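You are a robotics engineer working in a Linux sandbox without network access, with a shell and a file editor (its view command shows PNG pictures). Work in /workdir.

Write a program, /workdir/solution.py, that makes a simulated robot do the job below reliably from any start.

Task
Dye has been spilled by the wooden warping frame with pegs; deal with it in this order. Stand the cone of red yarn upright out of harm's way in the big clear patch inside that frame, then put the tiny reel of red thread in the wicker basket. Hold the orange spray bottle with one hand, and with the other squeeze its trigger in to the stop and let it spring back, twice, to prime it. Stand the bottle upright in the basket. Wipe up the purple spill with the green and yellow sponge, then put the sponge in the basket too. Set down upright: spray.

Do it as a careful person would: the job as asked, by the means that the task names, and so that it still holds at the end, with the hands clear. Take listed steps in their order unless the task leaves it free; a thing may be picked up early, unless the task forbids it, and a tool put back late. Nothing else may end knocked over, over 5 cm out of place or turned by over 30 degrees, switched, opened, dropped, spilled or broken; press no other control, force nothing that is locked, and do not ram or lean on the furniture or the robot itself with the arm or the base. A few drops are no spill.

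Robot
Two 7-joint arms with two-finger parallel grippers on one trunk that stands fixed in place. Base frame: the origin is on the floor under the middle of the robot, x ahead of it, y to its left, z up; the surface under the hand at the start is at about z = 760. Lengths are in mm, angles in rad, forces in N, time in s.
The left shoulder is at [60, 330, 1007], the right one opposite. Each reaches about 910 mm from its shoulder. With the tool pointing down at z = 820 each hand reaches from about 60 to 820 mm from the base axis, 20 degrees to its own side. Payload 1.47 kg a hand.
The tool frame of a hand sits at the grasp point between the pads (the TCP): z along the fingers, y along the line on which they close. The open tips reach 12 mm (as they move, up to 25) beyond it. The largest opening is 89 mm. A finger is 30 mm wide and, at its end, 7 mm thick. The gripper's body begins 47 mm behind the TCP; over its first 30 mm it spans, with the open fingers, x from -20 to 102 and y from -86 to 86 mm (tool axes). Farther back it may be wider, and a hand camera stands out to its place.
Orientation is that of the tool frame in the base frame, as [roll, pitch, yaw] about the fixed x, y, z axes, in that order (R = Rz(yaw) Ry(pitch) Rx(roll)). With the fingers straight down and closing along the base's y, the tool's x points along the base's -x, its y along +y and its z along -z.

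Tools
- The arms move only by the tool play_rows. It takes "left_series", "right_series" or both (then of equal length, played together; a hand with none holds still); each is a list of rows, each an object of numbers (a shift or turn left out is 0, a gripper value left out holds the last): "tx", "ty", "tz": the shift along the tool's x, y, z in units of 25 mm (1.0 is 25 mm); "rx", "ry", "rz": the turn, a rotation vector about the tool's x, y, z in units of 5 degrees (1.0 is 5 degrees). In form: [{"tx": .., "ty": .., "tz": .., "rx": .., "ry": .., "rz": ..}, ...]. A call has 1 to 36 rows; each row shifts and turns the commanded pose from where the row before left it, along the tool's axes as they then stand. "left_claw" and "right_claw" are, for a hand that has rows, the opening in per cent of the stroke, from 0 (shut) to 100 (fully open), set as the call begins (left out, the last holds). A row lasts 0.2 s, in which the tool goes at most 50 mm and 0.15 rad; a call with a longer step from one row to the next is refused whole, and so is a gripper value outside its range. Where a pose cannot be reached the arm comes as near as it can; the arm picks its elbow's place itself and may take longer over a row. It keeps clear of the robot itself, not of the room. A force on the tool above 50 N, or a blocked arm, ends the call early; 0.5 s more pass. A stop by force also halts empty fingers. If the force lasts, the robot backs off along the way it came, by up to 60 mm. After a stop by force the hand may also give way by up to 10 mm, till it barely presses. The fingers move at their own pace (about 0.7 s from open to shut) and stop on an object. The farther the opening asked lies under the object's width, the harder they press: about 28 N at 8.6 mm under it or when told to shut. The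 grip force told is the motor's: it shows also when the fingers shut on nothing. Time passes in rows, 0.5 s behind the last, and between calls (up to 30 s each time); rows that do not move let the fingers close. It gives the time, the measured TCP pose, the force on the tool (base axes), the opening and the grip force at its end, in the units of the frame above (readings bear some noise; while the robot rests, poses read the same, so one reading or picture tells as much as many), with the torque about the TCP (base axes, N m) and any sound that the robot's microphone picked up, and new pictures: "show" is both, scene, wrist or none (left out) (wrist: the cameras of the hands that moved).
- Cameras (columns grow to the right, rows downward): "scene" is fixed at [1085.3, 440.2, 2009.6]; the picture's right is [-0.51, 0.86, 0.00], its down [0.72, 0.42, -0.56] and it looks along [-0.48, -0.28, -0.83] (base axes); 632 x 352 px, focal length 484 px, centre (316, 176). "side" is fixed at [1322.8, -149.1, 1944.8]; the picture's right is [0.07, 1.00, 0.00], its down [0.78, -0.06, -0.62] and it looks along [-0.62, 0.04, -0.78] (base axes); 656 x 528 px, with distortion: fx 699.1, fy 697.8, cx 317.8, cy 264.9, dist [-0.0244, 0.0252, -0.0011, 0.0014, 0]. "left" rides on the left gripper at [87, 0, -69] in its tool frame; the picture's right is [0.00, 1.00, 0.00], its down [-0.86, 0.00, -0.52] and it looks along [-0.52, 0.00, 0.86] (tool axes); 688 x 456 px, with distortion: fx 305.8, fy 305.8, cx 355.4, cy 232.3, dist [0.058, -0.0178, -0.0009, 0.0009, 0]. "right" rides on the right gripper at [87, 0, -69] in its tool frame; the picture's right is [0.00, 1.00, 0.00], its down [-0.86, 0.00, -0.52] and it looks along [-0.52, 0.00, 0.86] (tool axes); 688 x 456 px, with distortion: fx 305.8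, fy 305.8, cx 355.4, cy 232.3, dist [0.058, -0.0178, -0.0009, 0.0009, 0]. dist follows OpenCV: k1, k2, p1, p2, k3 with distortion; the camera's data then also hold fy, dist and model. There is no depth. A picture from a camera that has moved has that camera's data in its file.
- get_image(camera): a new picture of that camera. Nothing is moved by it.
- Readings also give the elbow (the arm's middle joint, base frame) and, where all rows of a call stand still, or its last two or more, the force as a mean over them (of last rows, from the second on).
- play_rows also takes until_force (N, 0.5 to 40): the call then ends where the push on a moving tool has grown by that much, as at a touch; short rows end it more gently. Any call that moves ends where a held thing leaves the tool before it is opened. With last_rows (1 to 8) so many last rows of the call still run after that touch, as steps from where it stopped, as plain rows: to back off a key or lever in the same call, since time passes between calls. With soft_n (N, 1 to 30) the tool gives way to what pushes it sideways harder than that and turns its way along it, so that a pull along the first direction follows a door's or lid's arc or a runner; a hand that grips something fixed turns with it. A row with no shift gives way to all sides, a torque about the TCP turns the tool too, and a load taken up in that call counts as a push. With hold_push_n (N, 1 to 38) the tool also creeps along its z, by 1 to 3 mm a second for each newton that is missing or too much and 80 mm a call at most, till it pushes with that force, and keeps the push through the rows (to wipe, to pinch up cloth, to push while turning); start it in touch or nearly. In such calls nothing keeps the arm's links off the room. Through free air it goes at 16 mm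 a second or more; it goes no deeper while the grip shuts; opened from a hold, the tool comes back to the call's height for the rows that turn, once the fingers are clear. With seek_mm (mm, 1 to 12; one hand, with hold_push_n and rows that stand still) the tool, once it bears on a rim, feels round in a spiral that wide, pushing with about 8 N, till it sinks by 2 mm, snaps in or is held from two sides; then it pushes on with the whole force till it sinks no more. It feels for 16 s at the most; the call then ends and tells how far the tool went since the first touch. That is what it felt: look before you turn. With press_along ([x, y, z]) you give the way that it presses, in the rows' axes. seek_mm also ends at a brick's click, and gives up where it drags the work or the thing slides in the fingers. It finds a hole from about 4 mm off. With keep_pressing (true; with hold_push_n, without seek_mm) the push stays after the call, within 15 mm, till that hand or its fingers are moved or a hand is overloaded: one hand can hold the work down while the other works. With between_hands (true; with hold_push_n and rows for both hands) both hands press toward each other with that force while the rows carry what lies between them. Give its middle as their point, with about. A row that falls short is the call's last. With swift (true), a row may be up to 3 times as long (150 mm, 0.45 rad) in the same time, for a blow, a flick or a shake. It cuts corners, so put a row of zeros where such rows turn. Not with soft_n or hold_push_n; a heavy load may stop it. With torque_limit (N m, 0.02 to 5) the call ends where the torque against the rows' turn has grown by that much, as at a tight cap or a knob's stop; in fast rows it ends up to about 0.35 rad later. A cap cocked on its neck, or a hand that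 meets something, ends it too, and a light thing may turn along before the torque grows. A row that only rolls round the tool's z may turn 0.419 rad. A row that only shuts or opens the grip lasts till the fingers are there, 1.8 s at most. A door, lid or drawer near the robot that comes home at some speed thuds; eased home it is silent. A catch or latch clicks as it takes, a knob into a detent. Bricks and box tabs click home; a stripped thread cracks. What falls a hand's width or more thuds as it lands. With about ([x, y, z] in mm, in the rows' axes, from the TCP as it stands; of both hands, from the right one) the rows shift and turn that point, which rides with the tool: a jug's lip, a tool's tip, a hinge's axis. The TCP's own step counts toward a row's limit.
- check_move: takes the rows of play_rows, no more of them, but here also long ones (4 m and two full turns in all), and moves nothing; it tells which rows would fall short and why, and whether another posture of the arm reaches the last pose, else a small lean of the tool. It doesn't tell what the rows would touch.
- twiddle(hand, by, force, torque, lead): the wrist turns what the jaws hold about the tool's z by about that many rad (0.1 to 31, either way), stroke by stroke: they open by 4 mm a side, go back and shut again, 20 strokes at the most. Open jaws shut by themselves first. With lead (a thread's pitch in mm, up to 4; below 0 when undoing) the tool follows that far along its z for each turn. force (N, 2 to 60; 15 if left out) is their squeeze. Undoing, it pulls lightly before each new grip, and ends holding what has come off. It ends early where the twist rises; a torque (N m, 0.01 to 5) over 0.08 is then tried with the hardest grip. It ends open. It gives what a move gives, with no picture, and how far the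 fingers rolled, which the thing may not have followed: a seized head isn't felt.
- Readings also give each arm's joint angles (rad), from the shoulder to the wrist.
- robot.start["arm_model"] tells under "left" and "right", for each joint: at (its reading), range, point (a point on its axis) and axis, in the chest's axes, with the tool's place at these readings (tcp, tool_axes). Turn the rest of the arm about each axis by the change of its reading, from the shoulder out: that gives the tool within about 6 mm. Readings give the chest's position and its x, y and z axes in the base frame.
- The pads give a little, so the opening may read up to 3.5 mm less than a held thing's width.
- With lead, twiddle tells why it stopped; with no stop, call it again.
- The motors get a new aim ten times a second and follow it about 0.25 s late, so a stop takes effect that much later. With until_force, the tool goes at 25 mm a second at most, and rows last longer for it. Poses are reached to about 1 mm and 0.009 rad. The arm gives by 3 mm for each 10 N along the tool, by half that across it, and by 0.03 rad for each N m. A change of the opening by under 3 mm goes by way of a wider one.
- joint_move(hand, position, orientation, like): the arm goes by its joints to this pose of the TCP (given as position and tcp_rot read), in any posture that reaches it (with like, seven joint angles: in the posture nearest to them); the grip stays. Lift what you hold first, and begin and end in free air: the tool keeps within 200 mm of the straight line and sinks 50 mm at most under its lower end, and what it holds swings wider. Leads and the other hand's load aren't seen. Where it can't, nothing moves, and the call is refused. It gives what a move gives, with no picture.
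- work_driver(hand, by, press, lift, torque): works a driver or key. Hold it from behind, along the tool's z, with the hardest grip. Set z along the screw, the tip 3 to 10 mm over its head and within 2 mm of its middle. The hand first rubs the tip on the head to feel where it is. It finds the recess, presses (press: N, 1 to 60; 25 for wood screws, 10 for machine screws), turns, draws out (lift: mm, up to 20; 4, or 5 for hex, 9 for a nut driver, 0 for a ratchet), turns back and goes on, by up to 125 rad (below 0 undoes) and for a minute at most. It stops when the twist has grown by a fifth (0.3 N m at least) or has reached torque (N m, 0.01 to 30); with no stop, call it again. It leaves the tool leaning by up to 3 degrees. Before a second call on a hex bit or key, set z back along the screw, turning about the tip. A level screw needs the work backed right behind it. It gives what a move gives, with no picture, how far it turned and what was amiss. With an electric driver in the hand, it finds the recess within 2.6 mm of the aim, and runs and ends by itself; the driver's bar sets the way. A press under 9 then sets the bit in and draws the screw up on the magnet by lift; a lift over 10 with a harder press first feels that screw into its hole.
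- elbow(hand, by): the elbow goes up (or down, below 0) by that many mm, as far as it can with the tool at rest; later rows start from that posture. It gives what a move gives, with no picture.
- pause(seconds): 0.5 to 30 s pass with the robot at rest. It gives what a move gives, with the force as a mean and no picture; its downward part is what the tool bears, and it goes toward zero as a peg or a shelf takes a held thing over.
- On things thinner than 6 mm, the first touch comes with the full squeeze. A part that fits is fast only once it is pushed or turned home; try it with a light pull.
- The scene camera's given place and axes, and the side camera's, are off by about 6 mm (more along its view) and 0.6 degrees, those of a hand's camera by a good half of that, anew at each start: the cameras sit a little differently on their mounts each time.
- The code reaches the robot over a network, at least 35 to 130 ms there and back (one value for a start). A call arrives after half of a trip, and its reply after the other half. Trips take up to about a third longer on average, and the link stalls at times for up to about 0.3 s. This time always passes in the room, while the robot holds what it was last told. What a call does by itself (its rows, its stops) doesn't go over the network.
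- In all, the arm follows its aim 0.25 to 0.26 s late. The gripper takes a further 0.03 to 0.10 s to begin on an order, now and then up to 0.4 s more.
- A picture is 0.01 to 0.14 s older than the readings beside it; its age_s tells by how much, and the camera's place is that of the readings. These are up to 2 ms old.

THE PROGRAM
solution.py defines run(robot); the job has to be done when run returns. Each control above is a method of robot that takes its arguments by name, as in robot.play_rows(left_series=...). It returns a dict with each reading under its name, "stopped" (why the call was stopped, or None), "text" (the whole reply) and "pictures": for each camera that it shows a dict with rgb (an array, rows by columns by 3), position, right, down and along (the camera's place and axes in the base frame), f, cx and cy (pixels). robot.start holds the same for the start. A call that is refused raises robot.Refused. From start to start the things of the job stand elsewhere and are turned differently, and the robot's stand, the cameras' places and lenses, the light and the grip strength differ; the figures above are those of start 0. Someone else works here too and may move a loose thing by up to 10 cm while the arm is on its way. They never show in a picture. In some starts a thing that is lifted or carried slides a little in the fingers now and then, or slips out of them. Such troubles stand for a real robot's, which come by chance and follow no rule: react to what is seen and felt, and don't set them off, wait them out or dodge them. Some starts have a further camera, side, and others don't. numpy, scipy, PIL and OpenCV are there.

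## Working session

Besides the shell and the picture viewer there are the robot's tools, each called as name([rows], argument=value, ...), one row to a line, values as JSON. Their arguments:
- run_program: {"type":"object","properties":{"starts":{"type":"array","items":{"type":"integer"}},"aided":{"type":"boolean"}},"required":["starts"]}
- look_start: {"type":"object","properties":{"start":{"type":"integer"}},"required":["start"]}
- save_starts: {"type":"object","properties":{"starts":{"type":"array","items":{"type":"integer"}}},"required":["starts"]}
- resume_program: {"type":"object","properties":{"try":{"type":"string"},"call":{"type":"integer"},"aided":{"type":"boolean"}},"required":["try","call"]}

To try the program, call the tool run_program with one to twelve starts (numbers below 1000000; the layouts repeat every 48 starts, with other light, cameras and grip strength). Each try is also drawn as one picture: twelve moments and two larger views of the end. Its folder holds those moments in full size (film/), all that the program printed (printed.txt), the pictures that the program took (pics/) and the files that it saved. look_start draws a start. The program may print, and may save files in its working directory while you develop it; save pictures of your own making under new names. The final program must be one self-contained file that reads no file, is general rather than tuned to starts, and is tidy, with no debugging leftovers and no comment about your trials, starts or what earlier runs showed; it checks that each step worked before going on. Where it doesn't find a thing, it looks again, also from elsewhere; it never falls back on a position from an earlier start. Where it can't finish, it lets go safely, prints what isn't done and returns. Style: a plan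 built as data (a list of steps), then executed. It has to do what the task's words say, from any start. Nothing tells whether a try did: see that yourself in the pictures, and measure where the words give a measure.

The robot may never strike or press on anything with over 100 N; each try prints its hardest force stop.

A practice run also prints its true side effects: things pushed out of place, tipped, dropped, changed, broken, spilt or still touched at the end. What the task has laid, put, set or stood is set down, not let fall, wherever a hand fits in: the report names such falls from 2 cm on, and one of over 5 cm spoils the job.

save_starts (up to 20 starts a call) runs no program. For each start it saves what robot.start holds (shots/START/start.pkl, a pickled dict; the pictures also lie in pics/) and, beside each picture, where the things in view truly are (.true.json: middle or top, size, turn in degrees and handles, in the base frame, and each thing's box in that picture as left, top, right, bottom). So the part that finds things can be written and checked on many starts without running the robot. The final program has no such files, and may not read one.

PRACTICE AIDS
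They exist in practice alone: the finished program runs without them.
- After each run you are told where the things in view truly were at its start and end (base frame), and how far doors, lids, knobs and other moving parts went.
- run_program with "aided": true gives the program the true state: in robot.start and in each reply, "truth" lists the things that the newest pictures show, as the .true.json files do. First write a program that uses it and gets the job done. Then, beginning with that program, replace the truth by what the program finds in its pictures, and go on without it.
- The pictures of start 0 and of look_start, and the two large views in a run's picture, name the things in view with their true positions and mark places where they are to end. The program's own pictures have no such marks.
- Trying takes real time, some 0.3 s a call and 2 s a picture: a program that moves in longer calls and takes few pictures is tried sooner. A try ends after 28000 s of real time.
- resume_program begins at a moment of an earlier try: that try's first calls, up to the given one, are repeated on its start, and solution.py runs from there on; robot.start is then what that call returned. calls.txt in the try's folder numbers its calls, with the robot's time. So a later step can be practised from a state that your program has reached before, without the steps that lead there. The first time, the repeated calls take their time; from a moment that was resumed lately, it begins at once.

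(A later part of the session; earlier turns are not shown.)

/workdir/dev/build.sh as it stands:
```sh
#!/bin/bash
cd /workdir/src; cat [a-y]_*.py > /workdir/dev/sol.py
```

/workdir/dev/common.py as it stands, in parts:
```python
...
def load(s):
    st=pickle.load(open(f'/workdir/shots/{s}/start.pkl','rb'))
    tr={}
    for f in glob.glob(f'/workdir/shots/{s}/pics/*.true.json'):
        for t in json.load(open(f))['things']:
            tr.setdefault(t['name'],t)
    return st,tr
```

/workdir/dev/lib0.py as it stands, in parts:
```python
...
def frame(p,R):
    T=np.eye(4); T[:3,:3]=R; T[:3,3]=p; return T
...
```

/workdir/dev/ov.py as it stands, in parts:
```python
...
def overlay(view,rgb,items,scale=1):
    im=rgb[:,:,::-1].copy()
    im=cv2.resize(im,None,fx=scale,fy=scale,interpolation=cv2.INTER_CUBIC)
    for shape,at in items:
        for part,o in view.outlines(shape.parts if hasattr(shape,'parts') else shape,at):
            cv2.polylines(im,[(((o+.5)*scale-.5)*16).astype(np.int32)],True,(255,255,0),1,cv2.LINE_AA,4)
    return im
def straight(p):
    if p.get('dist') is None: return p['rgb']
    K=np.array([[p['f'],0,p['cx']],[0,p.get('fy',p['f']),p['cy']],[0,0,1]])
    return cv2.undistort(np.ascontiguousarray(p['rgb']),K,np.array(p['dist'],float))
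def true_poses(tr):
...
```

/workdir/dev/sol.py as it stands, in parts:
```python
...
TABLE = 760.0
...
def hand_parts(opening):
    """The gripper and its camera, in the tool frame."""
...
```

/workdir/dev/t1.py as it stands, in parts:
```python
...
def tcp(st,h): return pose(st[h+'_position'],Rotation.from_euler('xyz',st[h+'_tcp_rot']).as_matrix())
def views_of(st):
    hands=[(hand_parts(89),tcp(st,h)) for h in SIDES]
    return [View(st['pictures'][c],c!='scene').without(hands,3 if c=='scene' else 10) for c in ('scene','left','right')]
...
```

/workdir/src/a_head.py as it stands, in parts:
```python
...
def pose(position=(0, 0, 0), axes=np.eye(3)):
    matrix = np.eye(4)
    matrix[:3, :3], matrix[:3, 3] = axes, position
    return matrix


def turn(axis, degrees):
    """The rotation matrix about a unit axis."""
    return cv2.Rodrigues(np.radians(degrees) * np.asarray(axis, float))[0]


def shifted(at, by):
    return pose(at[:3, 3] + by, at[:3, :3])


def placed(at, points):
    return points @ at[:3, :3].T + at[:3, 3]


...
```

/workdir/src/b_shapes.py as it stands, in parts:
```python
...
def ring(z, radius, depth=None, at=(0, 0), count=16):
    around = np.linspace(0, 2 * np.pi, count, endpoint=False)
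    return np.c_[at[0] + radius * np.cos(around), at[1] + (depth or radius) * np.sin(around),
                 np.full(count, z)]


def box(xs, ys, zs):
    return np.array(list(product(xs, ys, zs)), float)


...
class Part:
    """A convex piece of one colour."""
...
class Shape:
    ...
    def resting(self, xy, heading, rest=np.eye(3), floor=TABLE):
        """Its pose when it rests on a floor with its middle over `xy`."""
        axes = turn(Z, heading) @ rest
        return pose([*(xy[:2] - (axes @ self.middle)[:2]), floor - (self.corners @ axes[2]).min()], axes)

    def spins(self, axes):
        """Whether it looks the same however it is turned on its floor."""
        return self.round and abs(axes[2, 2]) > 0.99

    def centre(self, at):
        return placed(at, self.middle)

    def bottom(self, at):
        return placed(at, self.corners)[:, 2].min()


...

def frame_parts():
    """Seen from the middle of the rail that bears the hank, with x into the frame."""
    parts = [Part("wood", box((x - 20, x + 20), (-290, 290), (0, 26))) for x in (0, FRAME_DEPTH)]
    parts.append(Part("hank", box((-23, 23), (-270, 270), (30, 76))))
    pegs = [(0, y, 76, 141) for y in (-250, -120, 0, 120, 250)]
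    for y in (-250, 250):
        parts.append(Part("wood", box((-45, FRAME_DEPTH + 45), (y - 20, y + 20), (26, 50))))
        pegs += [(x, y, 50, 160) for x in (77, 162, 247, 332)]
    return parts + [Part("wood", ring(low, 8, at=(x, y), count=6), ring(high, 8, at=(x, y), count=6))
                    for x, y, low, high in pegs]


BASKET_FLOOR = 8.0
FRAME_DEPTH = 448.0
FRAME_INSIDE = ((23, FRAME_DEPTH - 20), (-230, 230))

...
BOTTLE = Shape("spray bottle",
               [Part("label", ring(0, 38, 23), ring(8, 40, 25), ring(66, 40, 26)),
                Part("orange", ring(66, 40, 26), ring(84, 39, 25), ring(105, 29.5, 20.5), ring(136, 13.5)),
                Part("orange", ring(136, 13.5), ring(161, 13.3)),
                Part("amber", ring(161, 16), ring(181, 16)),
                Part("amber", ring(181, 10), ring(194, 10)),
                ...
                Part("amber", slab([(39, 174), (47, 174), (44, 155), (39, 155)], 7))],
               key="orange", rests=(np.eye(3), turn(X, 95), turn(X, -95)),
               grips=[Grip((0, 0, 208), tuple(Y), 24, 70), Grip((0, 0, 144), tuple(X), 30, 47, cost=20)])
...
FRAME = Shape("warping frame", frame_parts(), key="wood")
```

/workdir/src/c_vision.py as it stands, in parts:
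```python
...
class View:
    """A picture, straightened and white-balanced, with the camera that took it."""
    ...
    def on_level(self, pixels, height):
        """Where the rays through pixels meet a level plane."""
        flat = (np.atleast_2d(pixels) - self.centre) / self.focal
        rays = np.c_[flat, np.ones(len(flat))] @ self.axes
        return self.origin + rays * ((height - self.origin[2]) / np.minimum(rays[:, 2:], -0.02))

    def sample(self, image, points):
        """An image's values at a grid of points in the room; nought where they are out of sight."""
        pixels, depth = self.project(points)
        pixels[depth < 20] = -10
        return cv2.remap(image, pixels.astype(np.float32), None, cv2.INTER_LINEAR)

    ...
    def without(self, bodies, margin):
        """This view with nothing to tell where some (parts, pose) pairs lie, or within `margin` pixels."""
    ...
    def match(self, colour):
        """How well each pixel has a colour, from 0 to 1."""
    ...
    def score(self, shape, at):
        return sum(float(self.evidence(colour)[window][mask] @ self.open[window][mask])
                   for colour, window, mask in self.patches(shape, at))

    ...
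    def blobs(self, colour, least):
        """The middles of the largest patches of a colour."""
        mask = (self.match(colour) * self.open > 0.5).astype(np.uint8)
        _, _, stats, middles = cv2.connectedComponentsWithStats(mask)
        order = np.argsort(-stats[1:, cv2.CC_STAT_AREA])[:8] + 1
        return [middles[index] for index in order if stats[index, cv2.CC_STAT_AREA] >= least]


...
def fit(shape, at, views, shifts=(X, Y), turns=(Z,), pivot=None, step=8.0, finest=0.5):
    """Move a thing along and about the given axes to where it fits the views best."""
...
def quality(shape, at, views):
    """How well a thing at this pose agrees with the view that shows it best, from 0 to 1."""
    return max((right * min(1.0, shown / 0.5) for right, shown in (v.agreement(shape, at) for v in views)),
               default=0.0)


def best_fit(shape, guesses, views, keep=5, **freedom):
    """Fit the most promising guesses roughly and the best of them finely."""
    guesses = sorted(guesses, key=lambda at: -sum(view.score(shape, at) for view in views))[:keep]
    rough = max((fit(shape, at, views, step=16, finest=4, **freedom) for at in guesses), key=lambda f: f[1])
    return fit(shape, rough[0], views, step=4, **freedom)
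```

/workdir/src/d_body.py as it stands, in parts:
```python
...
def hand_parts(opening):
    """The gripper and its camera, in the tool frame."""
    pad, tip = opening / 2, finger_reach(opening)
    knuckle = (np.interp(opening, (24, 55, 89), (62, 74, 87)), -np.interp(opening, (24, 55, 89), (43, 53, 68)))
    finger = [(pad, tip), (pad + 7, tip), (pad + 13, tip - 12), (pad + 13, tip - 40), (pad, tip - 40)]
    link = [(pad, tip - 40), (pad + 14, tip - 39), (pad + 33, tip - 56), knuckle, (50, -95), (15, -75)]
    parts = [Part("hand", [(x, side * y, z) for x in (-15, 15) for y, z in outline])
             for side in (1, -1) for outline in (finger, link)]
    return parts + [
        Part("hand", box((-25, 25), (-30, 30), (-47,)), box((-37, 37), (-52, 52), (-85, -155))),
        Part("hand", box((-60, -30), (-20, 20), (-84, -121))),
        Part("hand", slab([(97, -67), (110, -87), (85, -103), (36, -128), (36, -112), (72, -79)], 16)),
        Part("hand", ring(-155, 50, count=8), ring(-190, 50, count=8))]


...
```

```bash
cd /workdir/dev; cat > t2.py <<'EOF'
from t1 import *
import pickle
from rect import rect
for r in ('004','005'):
    L=pickle.load(open(f'../runs/{r}_start0/log.pkl','rb'))
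    for i,e in enumerate(L): print(r,i,e['cam'],e['tag'],np.round(e['pic']['position']),np.round(e['pic']['along'],2))
EOF
python3 t2.py
```

```text
004 0 scene  [1085.  440. 2010.] [-0.48 -0.28 -0.83]
004 1 right  [ 359. -225. 1140.] [ 0.52 -0.   -0.86]
004 2 left  [ 379.  184. 1139.] [ 0.52 -0.   -0.86]
004 3 side  [1323. -149. 1945.] [-0.62  0.04 -0.78]
004 4 left  [ 215.  400. 1218.] [ 0.52 -0.   -0.85]
004 5 left basket [ 381.  254. 1155.] [-0.    0.01 -1.  ]
004 6 left basket [ 298.  315. 1067.] [ 0.38 -0.36 -0.85]
004 7 left basket [ 342.  224. 1068.] [ 0.35  0.38 -0.86]
004 8 left frame [ 512.   72. 1167.] [ 0.52 -0.   -0.86]
004 9 left frame [ 546.   68. 1116.] [ 0.78  0.   -0.63]
004 10 left frame [ 527.  241. 1149.] [ 0.45 -0.26 -0.86]
004 11 left frame [ 540.   17. 1085.] [ 0.6  -0.5  -0.63]
004 12 right frame [ 512. -198. 1170.] [ 0.52 -0.   -0.86]
004 13 right frame [ 526. -144. 1168.] [ 0.45  0.26 -0.85]
004 14 right frame [ 393. -101. 1195.] [ 0.2   0.   -0.98]
004 15 right bottle [ 331. -192. 1054.] [-0.   -0.66 -0.75]
004 16 right bottle [ 328. -181.  967.] [-0.   -0.88 -0.48]
004 17 right bottle [ 322. -361. 1148.] [ 0.   -0.51 -0.86]
004 18 right bottle [ 237. -445. 1150.] [ 0.52  0.   -0.86]
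004 19 right bottle [ 343. -444. 1175.] [ 0.19 -0.01 -0.98]
004 20 right small [ 366. -264.  967.] [ 0.52 -0.   -0.86]
004 21 right small [ 312. -120.  968.] [ 0.53 -0.   -0.85]
004 22 right small [ 288. -176.  970.] [ 0.25  0.45 -0.86]
004 23 scene  [1085.  440. 2010.] [-0.48 -0.28 -0.83]
004 24 side  [1323. -149. 1945.] [-0.62  0.04 -0.78]
005 0 scene  [1085.  440. 2010.] [-0.48 -0.28 -0.83]
005 1 right  [ 359. -225. 1140.] [ 0.52 -0.   -0.86]
005 2 left  [ 379.  184. 1139.] [ 0.52 -0.   -0.86]
005 3 side  [1323. -149. 1945.] [-0.62  0.04 -0.78]
005 4 left cone pre [ 470.   60. 1075.] [ 0.11 -0.05 -0.99]
005 5 left cone at [ 517.   39. 1011.] [ 0.11 -0.05 -0.99]
005 6 left cone held [ 515.   38. 1041.] [ 0.11 -0.05 -0.99]
005 7 left cone over [ 775.   61. 1193.] [ 0.11 -0.04 -0.99]
005 8 side  [1323. -149. 1945.] [-0.62  0.04 -0.78]
005 9 side  [1323. -149. 1945.] [-0.62  0.04 -0.78]
005 10 left cone done [ 727.   77. 1074.] [ 0.11 -0.04 -0.99]
005 11 right gripper side [ 400. -165. 1211.] [-0.    0.47 -0.88]
005 12 side  [1323. -149. 1945.] [-0.62  0.04 -0.78]
005 13 right gripper front [ 400. -165. 1211.] [ 0.    0.47 -0.88]
005 14 right gripper front 55 [ 400. -165. 1211.] [ 0.    0.47 -0.88]
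005 15 left 55 [ 401.   11. 1118.] [-0.    0.52 -0.86]
005 16 right gripper front 24 [ 400. -165. 1211.] [ 0.    0.47 -0.88]
005 17 left 24 [ 401.   11. 1118.] [-0.    0.52 -0.86]
005 18 right gripper side2 [ 400. -165. 1211.] [ 0.    0.47 -0.88]
005 19 right gripper side2 [ 400. -165. 1211.] [ 0.    0.47 -0.88]
```

```bash
cd /workdir/dev; cat > t2.py <<'EOF'
from t1 import *
import pickle
L=pickle.load(open(f'../runs/004_start0/log.pkl','rb')); M=pickle.load(open(f'../runs/005_start0/log.pkl','rb'))
F=pose((626,-50,760)); ims=[]
for e in (L[8],L[10],L[12],M[7]):
    v=View(e['pic'],True); ims.append(overlay(v,straight(e['pic']),[(FRAME,F)],1.4))
cv2.imwrite('r.png',np.vstack([np.hstack(ims[:2]),np.hstack(ims[2:])]))
ims=[]
for i in (11,13,14,16,18):
    e=M[i]; v=View(e['pic'],True); s=e['state']; ims.append(overlay(v,straight(e['pic']),[(hand_parts(round(s[h+'_gripper_width'])),tcp(s,h)) for h in SIDES],1))
e=M[15]; v=View(e['pic'],True); s=e['state']; ims.append(overlay(v,straight(e['pic']),[(hand_parts(round(s[h+'_gripper_width'])),tcp(s,h)) for h in SIDES],1))
cv2.imwrite('r2.png',np.vstack([np.hstack(ims[:3]),np.hstack(ims[3:])]))
EOF
python3 t2.py
```

```text
(no output)
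```

View /workdir/dev/r.png

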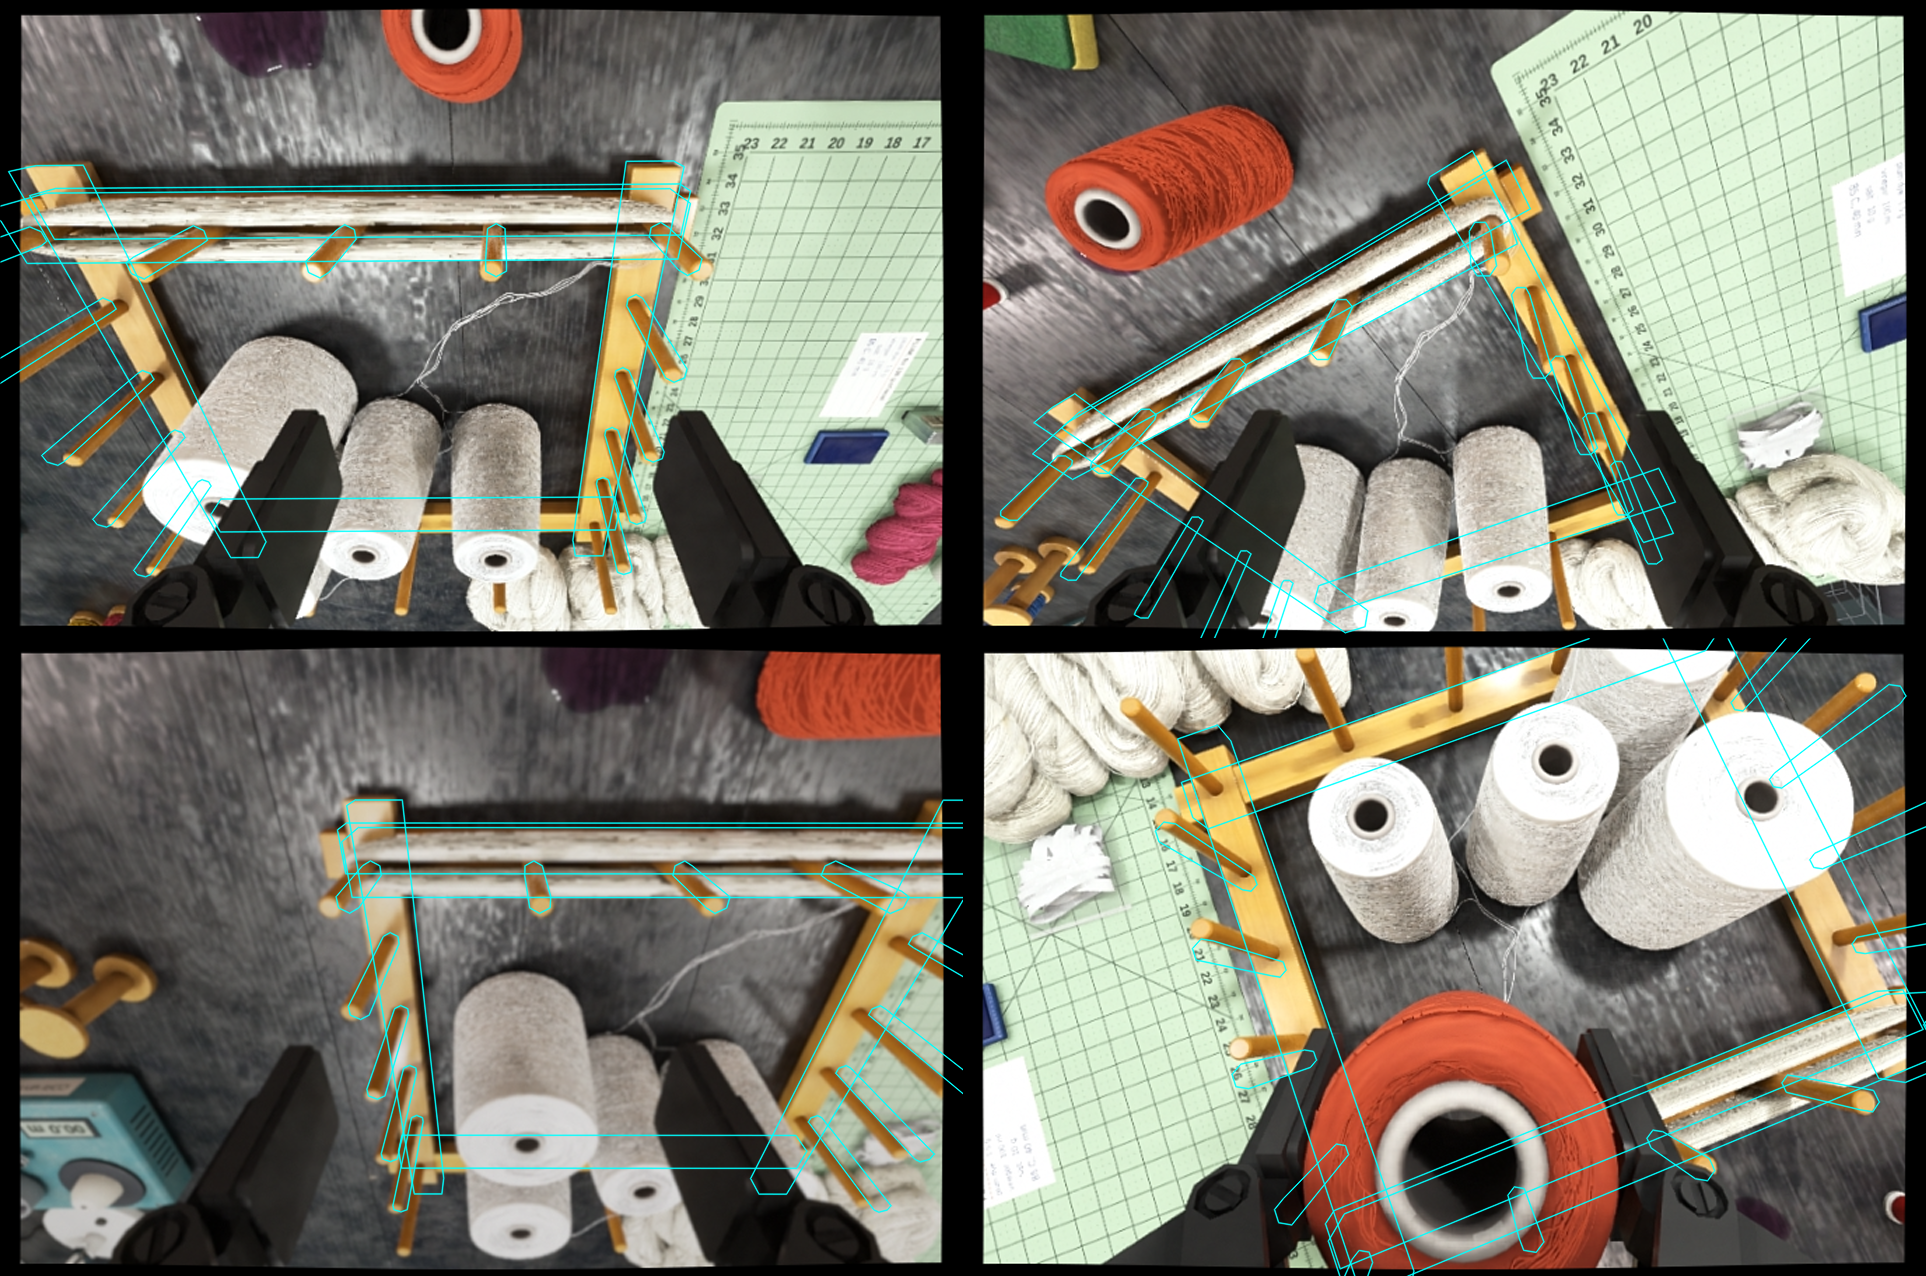

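View /workdir/dev/r2.png

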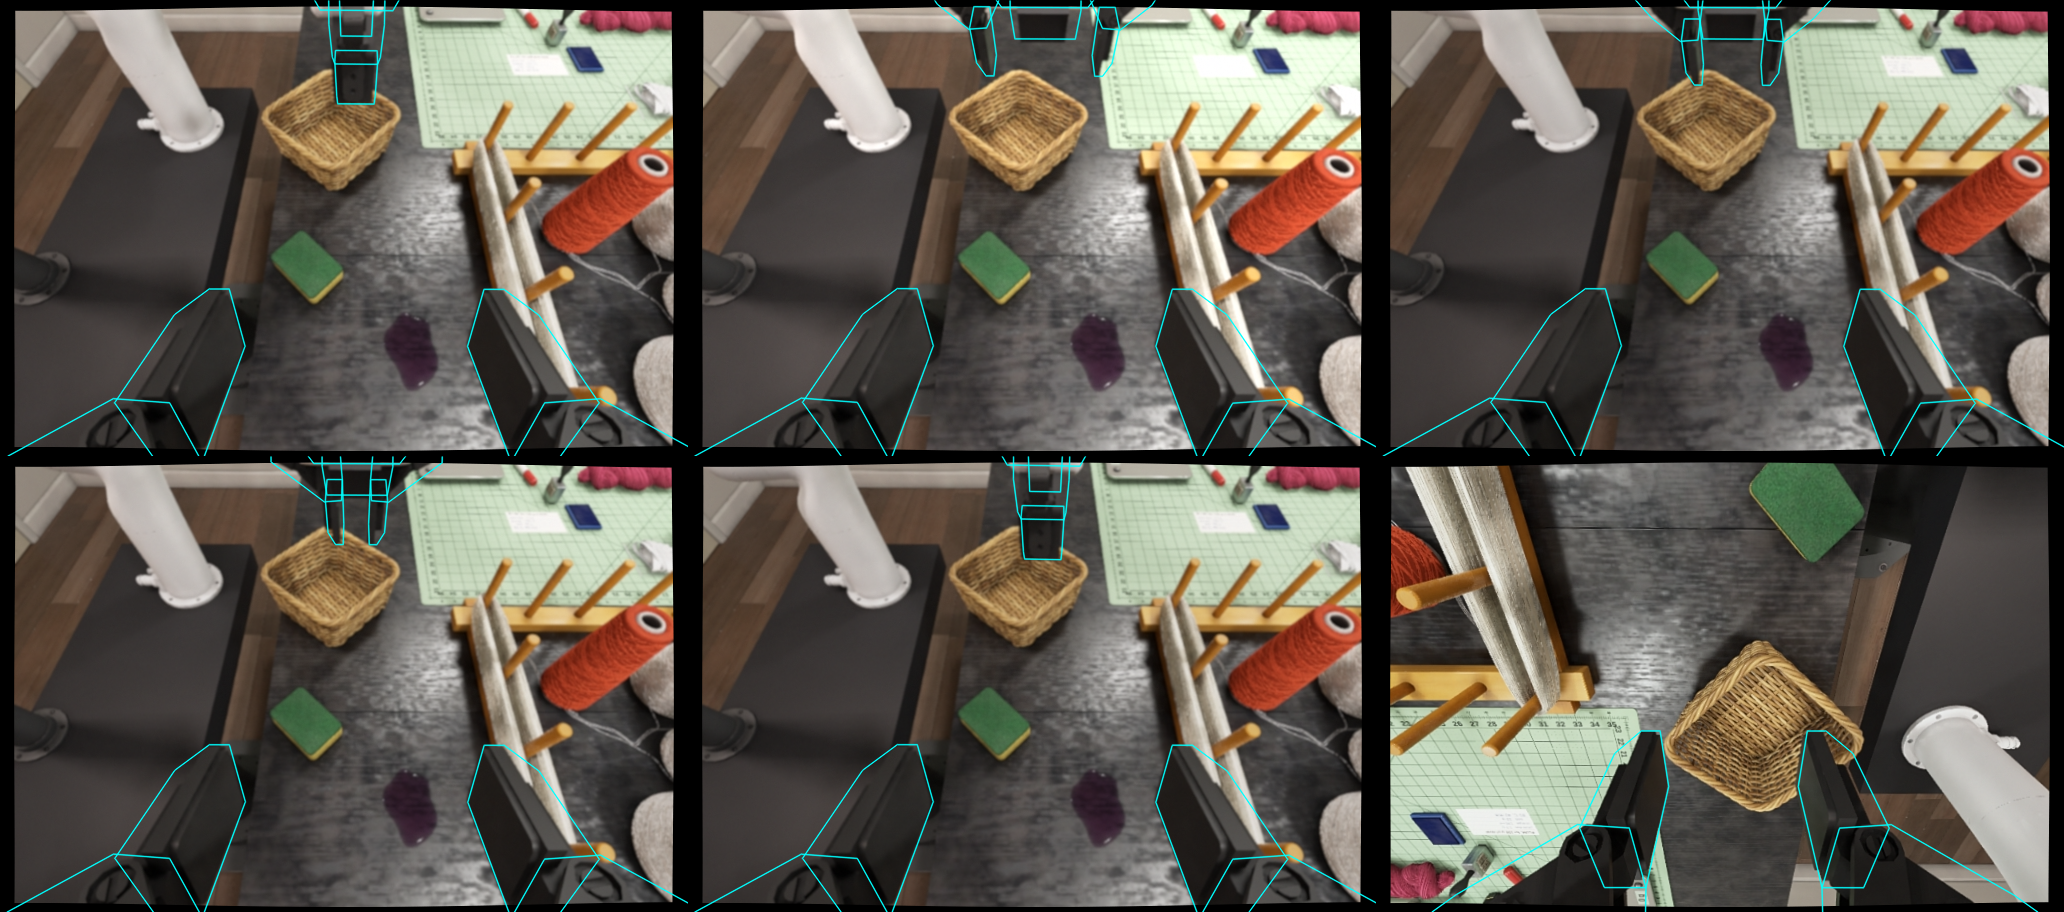

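```bash
cd /workdir/src; python3 - <<'EOF'
s=open('b_shapes.py').read()
a=s.index('def frame_parts'); b=s.index('BASKET_FLOOR = 8')
s=s[:a]+'''def frame_parts():
    """Seen from the middle of the rail that bears the hank, with x into the frame."""
    parts = [Part("wood", box((x - 20, x + 20), (-295, 295), (0, 26))) for x in (0, FRAME_DEPTH)]
    parts.append(Part("hank", box((-23, 23), (-270, 270), (30, 76))))
    pegs = [(0, y, 76, 143) for y in (-122, 0, 122)]
    for y in (-248, 248):
        parts.append(Part("wood", box((-45, FRAME_DEPTH + 40), (y - 20, y + 20), (26, 50))))
        pegs += [(0, y, 76, 162)] + [(x, y, 50, 162) for x in (83, 170, 257, 344)]
    return parts + [Part("wood", ring(low, 8, at=(x, y), count=6), ring(high, 8, at=(x, y), count=6))
                    for x, y, low, high in pegs]


'''+s[b:]
s=s.replace("FRAME_DEPTH = 448.0","FRAME_DEPTH = 450.0").replace("(-230, 230))","(-228, 228))")
s=s.replace("rests=(np.eye(3), turn(X, 95), turn(X, -95)),","rests=(np.eye(3), turn(X, 95), turn(X, -95)),")
open('b_shapes.py','w').write(s)
s=open('d_body.py').read()
s=s.replace("(pad + 13, tip - 12), (pad + 13, tip - 40)","(pad + 11, tip - 30), (pad + 12, tip - 40)")
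open('d_body.py','w').write(s)
s=open('c_vision.py').read()
a=s.index('def best_fit')
s=s[:a]
open('c_vision.py','w').write(s)
EOF
cat > e_find.py <<'EOF'
# ---------------------------------------------------------------------------------- finding things

BENCH = ((120, 900), (-720, 470))
CELL = 2.0


def on_bench(point):
    return all(low < value < high for value, (low, high) in zip(point, BENCH))


def level_grid(xs, ys, height):
    """A grid of points, one to a CELL."""
    x, y = np.meshgrid(np.arange(*xs, CELL), np.arange(*ys, CELL), indexing="ij")
    return np.dstack([x, y, np.full_like(x, height)])


def disc(radius):
    return cv2.getStructuringElement(cv2.MORPH_ELLIPSE, (2 * round(radius / CELL) + 1,) * 2)


def settle(shape, at, views, **steps):
    """Fit a thing that slides and turns on its floor."""
    return fit(shape, at, views, turns=() if shape.spins(at) else (Z,), **steps)


def most_likely(shape, guesses, views, count):
    """The rough fits from the best few guesses."""
    guesses = sorted(guesses, key=lambda at: -sum(view.score(shape, at) for view in views))
    return [settle(shape, at, views, step=16, finest=4) for at in guesses[:count]]


def best(fits):
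    return max(fits, key=lambda entry: entry[1], default=(None, 0.0))


def search(shape, views, floor_at):
    """The resting pose that fits best wherever a patch of the thing's colour lies, with its score."""
    spots = []
    for view in views:
        for pixel, rest in product(view.blobs(shape.key, shape.radius / 3), shape.rests[:2]):
            spot = view.on_level(pixel, min(shape.centre(shape.resting(Z, 0, rest))[2], TABLE + 85))[0]
            if on_bench(spot) and all(np.linalg.norm(spot - other) > shape.radius / 4 for other in spots):
                spots.append(spot)
    fits = []
    for rest in shape.rests:
        headings = [0] if shape.spins(rest) else range(0, shape.period, 30)
        guesses = [shape.resting(spot, heading, rest, floor_at(spot)) for spot in spots for heading in headings]
        fits += most_likely(shape, guesses, views, 4)
    fits = [at for at, _ in sorted(fits, key=lambda entry: -entry[1])[:3]]
    if shape is BOTTLE:
        fits += [shifted(turned, (0, 0, shape.bottom(at) - shape.bottom(turned)))
                 for at in fits[:1] for turned in [at @ pose(axes=turn(Z, 180))]]
    return best(settle(shape, at, views, step=4) for at in fits)


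def search_frame(views):
    guesses = [pose((x, y, TABLE)) for x in range(450, 800, 30) for y in range(-250, 200, 40)]
    return settle(FRAME, best(most_likely(FRAME, guesses, views, 3))[0], views, step=4, finest=1)[0]


def clear_patch(frame, views):
    """The middle and radius of the widest circle of bare table inside the frame."""
    grid = placed(frame, level_grid(*FRAME_INSIDE, 0))
    bare = np.zeros(grid.shape[:2], np.uint8)
    for view in views:
        dark = (view.value < 0.42) & (view.saturation < 0.3)
        bare |= view.sample(dark * view.open, grid) > 0.5
    bare = cv2.morphologyEx(bare, cv2.MORPH_CLOSE, disc(12))
    room = cv2.distanceTransform(np.pad(bare, 1), cv2.DIST_L2, 5)[1:-1, 1:-1] * CELL
    return grid[room > room.max() - 6].mean(0), float(room.max())


def dye_in(views, xs, ys):
    """The points of the table within these spans that are stained."""
    grid = level_grid(xs, ys, TABLE)
    stained = np.max([view.sample(view.match("purple") * view.open, grid) for view in views], axis=0) > 0.5
    return grid[cv2.morphologyEx(stained.astype(np.uint8), cv2.MORPH_OPEN, disc(2)) > 0]


EOF
cd ../dev; ./build.sh; cat > t3.py <<'EOF'
from t1 import *
tiles=[]
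for s in range(int(sys.argv[1]),int(sys.argv[2])):
    st,tr=load(s); T=true_poses(tr); V=views_of(st); t0=time.time()
    vs=[v.without([(o.parts,a) for o,a in T.items() if o is not FRAME],3) for v in V]
    F=search_frame(vs); t1=time.time()-t0
    c,r=clear_patch(F,vs)
    tp=np.array(tr['space inside the warping board']['top'])
    d=dye_in(vs[1:],(F[0,3]-330,F[0,3]-30),(F[1,3]-300,F[1,3]+300))
    print(s,(F[:3,3]-T[FRAME][:3,3]).round(),round(np.degrees(np.arctan2(F[1,0],F[0,0])),1),f'q{quality(FRAME,F,vs):.2f} {t1:.1f}s','patch',(c-tp).round(),round(r),'dye',len(d)*4,(d.min(0)-T[FRAME][:3,3])[:2].round() if len(d) else '',(d.max(0)-T[FRAME][:3,3])[:2].round() if len(d) else '',flush=True)
EOF
(python3 t3.py 0 30 > /tmp/a.txt &  python3 t3.py 30 60 > /tmp/b.txt; wait); cat /tmp/a.txt /tmp/b.txt
```

```text
0 [4. 2. 0.] 0.0 q0.64 0.6s patch [ 22. -36.   0.] 110 dye 4692 [-180. -108.] [-112.  -14.]
1 [-1.  2.  0.] 0.0 q0.62 0.9s patch [ 13. -44.   0.] 118 dye 5012 [-187. -108.] [-117.   -6.]
2 [0. 6. 0.] 0.0 q0.57 0.7s patch [ 20. -43.   0.] 124 dye 4976 [-186. -110.] [-116.  -12.]
3 [ 7. -0.  0.] -1.4 q0.66 0.6s patch [14. 12.  0.] 92 dye 5296 [-183. -110.] [-111.   -8.]
4 [2. 0. 0.] 0.0 q0.57 0.6s patch [ 47. -99.   0.] 80 dye 4600 [-182. -104.] [-114.  -12.]
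5 [ 2. 11.  0.] -0.3 q0.65 0.6s patch [16. -2.  0.] 114 dye 5268 [-186. -107.] [-116.   -3.]
6 [ 1. -1.  0.] -0.6 q0.64 0.6s patch [ 17. -43.   0.] 119 dye 4688 [-181. -111.] [-113.  -17.]
7 [-4.  6.  0.] 0.0 q0.59 0.6s patch [ -25. -136.    0.] 82 dye 4716 [-184. -106.] [-118.  -10.]
8 [5. 1. 0.] -0.3 q0.55 0.6s patch [ 19. -43.   0.] 118 dye 4876 [-185. -111.] [-115.  -11.]
9 [2. 2. 0.] 0.3 q0.56 0.6s patch [ 57. -38.   0.] 83 dye 5160 [-188. -108.] [-114.  -10.]
10 [-4.  1.  0.] 0.3 q0.58 0.5s patch [ 46. -96.   0.] 72 dye 5156 [-190. -105.] [-116.   -7.]
11 [ 1. -2.  0.] 0.0 q0.59 0.5s patch [ 17. -40.   0.] 120 dye 5180 [-187. -106.] [-115.   -8.]
12 [-3. -2.  0.] 0.0 q0.57 1.0s patch [ 15. -49.   0.] 122 dye 4760 [-185. -112.] [-119.  -14.]
13 [-2. -2.  0.] 0.3 q0.64 0.9s patch [ 14. -44.   0.] 121 dye 5016 [-186. -108.] [-114.  -12.]
14 [-4.  1.  0.] 0.0 q0.63 0.8s patch [ 13. -37.   0.] 121 dye 4872 [-186. -105.] [-116.  -11.]
15 [7. 2. 0.] -1.1 q0.62 1.0s patch [53. 12.  0.] 93 dye 5032 [-179. -112.] [-109.  -14.]
16 [4. 1. 0.] -0.6 q0.65 0.6s patch [ 56. -85.   0.] 80 dye 4996 [-184. -105.] [-112.  -11.]
17 [ 1. -2.  0.] 0.0 q0.56 0.6s patch [ 16. -39.   0.] 119 dye 4760 [-185. -108.] [-115.  -12.]
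18 [1. 0. 0.] -0.6 q0.64 0.8s patch [22. -5.  0.] 110 dye 5036 [-185. -112.] [-115.  -12.]
19 [6. 8. 0.] -0.3 q0.65 0.7s patch [38. 31.  0.] 86 dye 5336 [-182. -112.] [-112.   -8.]
20 [-4.  3.  0.] 0.0 q0.58 0.6s patch [ 3. 12.  0.] 99 dye 4736 [-186. -107.] [-120.  -11.]
21 [4. 2. 0.] 0.0 q0.64 0.7s patch [ 18. -46.   0.] 118 dye 5092 [-184. -110.] [-112.  -14.]
22 [-3.  0.  0.] -0.3 q0.64 0.6s patch [10.  5.  0.] 102 dye 5004 [-187. -106.] [-115.  -12.]
23 [4. 5. 0.] 0.0 q0.65 0.5s patch [ 17. -37.   0.] 117 dye 4532 [-182. -103.] [-114.  -11.]
24 [ 0. -1.  0.] 1.1 q0.58 0.5s patch [ 13. -43.   0.] 119 dye 4764 [-182. -107.] [-114.  -11.]
25 [5. 3. 0.] 0.9 q0.58 0.6s patch [ 20. -41.   0.] 120 dye 5052 [-183. -109.] [-115.   -7.]
26 [ 4. -3.  0.] 0.0 q0.68 0.7s patch [ 21. -45.   0.] 120 dye 4796 [-180. -111.] [-112.  -15.]
27 [ 3. -1.  0.] -0.3 q0.63 0.5s patch [ 18. -48.   0.] 118 dye 5028 [-183. -109.] [-113.  -15.]
28 [0. 1. 0.] 0.0 q0.62 0.5s patch [ 19. -42.   0.] 123 dye 5056 [-180. -107.] [-110.   -7.]
29 [3. 1. 0.] 0.0 q0.61 0.5s patch [ 20. -42.   0.] 120 dye 4768 [-181. -113.] [-113.  -15.]
30 [-1.  2.  0.] -1.1 q0.64 0.9s patch [ 52. -49.   0.] 82 dye 4564 [-183. -108.] [-117.  -12.]
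31 [ 3. 10.  0.] 0.3 q0.62 0.6s patch [49. 25.  0.] 86 dye 4788 [-183. -110.] [-117.  -14.]
32 [0. 4. 0.] 0.0 q0.59 0.5s patch [ 17. -40.   0.] 122 dye 5168 [-186. -110.] [-112.  -16.]
33 [2. 4. 0.] -0.3 q0.64 0.6s patch [ 17. -38.   0.] 120 dye 4984 [-184. -106.] [-112.  -12.]
34 [0. 1. 0.] 0.0 q0.57 0.6s patch [ 21. -37.   0.] 125 dye 5228 [-186. -105.] [-110.  -11.]
35 [0. 4. 0.] 0.0 q0.65 0.6s patch [ 15. -40.   0.] 119 dye 4812 [-186. -108.] [-116.  -12.]
36 [8. 7. 0.] 0.0 q0.50 0.7s patch [72. 14.  0.] 74 dye 4808 [-180. -113.] [-112.  -17.]
37 [ 6. -5.  0.] 0.0 q0.67 0.6s patch [ 23. -45.   0.] 121 dye 4988 [-178. -111.] [-106.  -17.]
38 [0. 2. 0.] 0.0 q0.54 0.6s patch [40.  6.  0.] 93 dye 5008 [-186. -108.] [-114.  -12.]
39 [2. 4. 0.] 0.0 q0.64 0.6s patch [29.  7.  0.] 100 dye 4952 [-182. -108.] [-112.   -6.]
40 [ 6. -3.  0.] -0.9 q0.56 0.5s patch [27.  4.  0.] 98 dye 4800 [-178. -109.] [-110.  -11.]
41 [1. 4. 0.] 0.0 q0.63 0.6s patch [ 15. -59.   0.] 117 dye 4936 [-187. -108.] [-117.  -10.]
42 [3. 3. 0.] -0.3 q0.64 0.5s patch [  42. -107.    0.] 78 dye 4992 [-185. -109.] [-115.  -11.]
43 [-2. -6.  0.] 0.0 q0.65 0.6s patch [  9. -44.   0.] 115 dye 4800 [-186. -112.] [-118.  -12.]
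44 [ 5. -2.  0.] 0.0 q0.60 1.0s patch [  -6. -120.    0.] 90 dye 5184 [-183. -110.] [-111.  -12.]
45 [12. 10.  0.] 0.0 q0.59 0.6s patch [77. 41.  0.] 71 dye 5144 [-182. -106.] [-108.  -10.]
46 [5. 1. 0.] 0.0 q0.67 1.0s patch [ 22. -27.   0.] 122 dye 5276 [-181. -113.] [-107.  -15.]
47 [0. 3. 0.] -0.3 q0.63 0.6s patch [22.  5.  0.] 104 dye 5564 [-186. -109.] [-110.   -9.]
48 [-1. -1.  0.] 0.0 q0.67 0.5s patch [ 15. -42.   0.] 120 dye 4984 [-185. -107.] [-113.  -13.]
49 [ 3. -3.  0.] -0.6 q0.66 0.6s patch [ 20. -50.   0.] 120 dye 5272 [-185. -113.] [-113.  -13.]
50 [14.  4.  0.] 0.0 q0.55 0.5s patch [  25. -128.    0.] 103 dye 4848 [-182. -108.] [-112.  -12.]
51 [1. 2. 0.] 0.0 q0.59 0.6s patch [ 20. -76.   0.] 107 dye 5248 [-183. -108.] [-111.   -8.]
52 [2. 7. 0.] -1.1 q0.65 0.6s patch [ 20. -70.   0.] 121 dye 4760 [-184. -103.] [-114.  -11.]
53 [-3.  3.  0.] 0.0 q0.55 0.9s patch [10. 25.  0.] 87 dye 5028 [-185. -107.] [-117.   -3.]
54 [-3.  2.  0.] 0.0 q0.58 0.7s patch [ 17. -32.   0.] 122 dye 4708 [-185. -104.] [-115.  -10.]
55 [-4.  0.  0.] 0.0 q0.43 0.9s patch [ 0. 14.  0.] 94 dye 5464 [-184. -118.] [-112.  -10.]
56 [0. 2. 0.] 0.0 q0.55 0.5s patch [38. -1.  0.] 104 dye 5108 [-184. -106.] [-112.   -4.]
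57 [ 8. -0.  0.] 0.6 q0.59 0.5s patch [-15. -17.   0.] 80 dye 4792 [-180. -110.] [-112.  -14.]
58 [ 2. -1.  0.] 0.0 q0.62 0.6s patch [ 18. -40.   0.] 120 dye 4764 [-184. -107.] [-114.  -11.]
59 [2. 7. 0.] -0.6 q0.68 0.6s patch [18. -1.  0.] 112 dye 5768 [-188. -113.] [-112.  -11.]
```

```bash
cd /workdir/dev; cat > t4.py <<'EOF'
from t1 import *
rows=[]
for s in (4,7,10,16,36,42,45,50,0,3):
    st,tr=load(s); T=true_poses(tr); V=views_of(st)
    grid=placed(T[FRAME],level_grid((0,330),(-250,250),0))
    t=[]
    for v in V:
        im=v.sample(np.dstack([v.value*v.open]*3),grid)*255
        im[v.sample(v.saturation,grid)>0.3]*=(0.3,0.3,1)
        t.append(np.clip(im,0,255).astype(np.uint8))
    r=np.hstack(t); cv2.putText(r,str(s),(5,20),0,.6,(0,255,255),2); rows.append(r)
cv2.imwrite('r.png',cv2.resize(np.hstack([np.vstack(rows[:5]),np.vstack(rows[5:])]),None,fx=1.25,fy=1.25))
EOF
python3 t4.py
```

```text
(no output)
```

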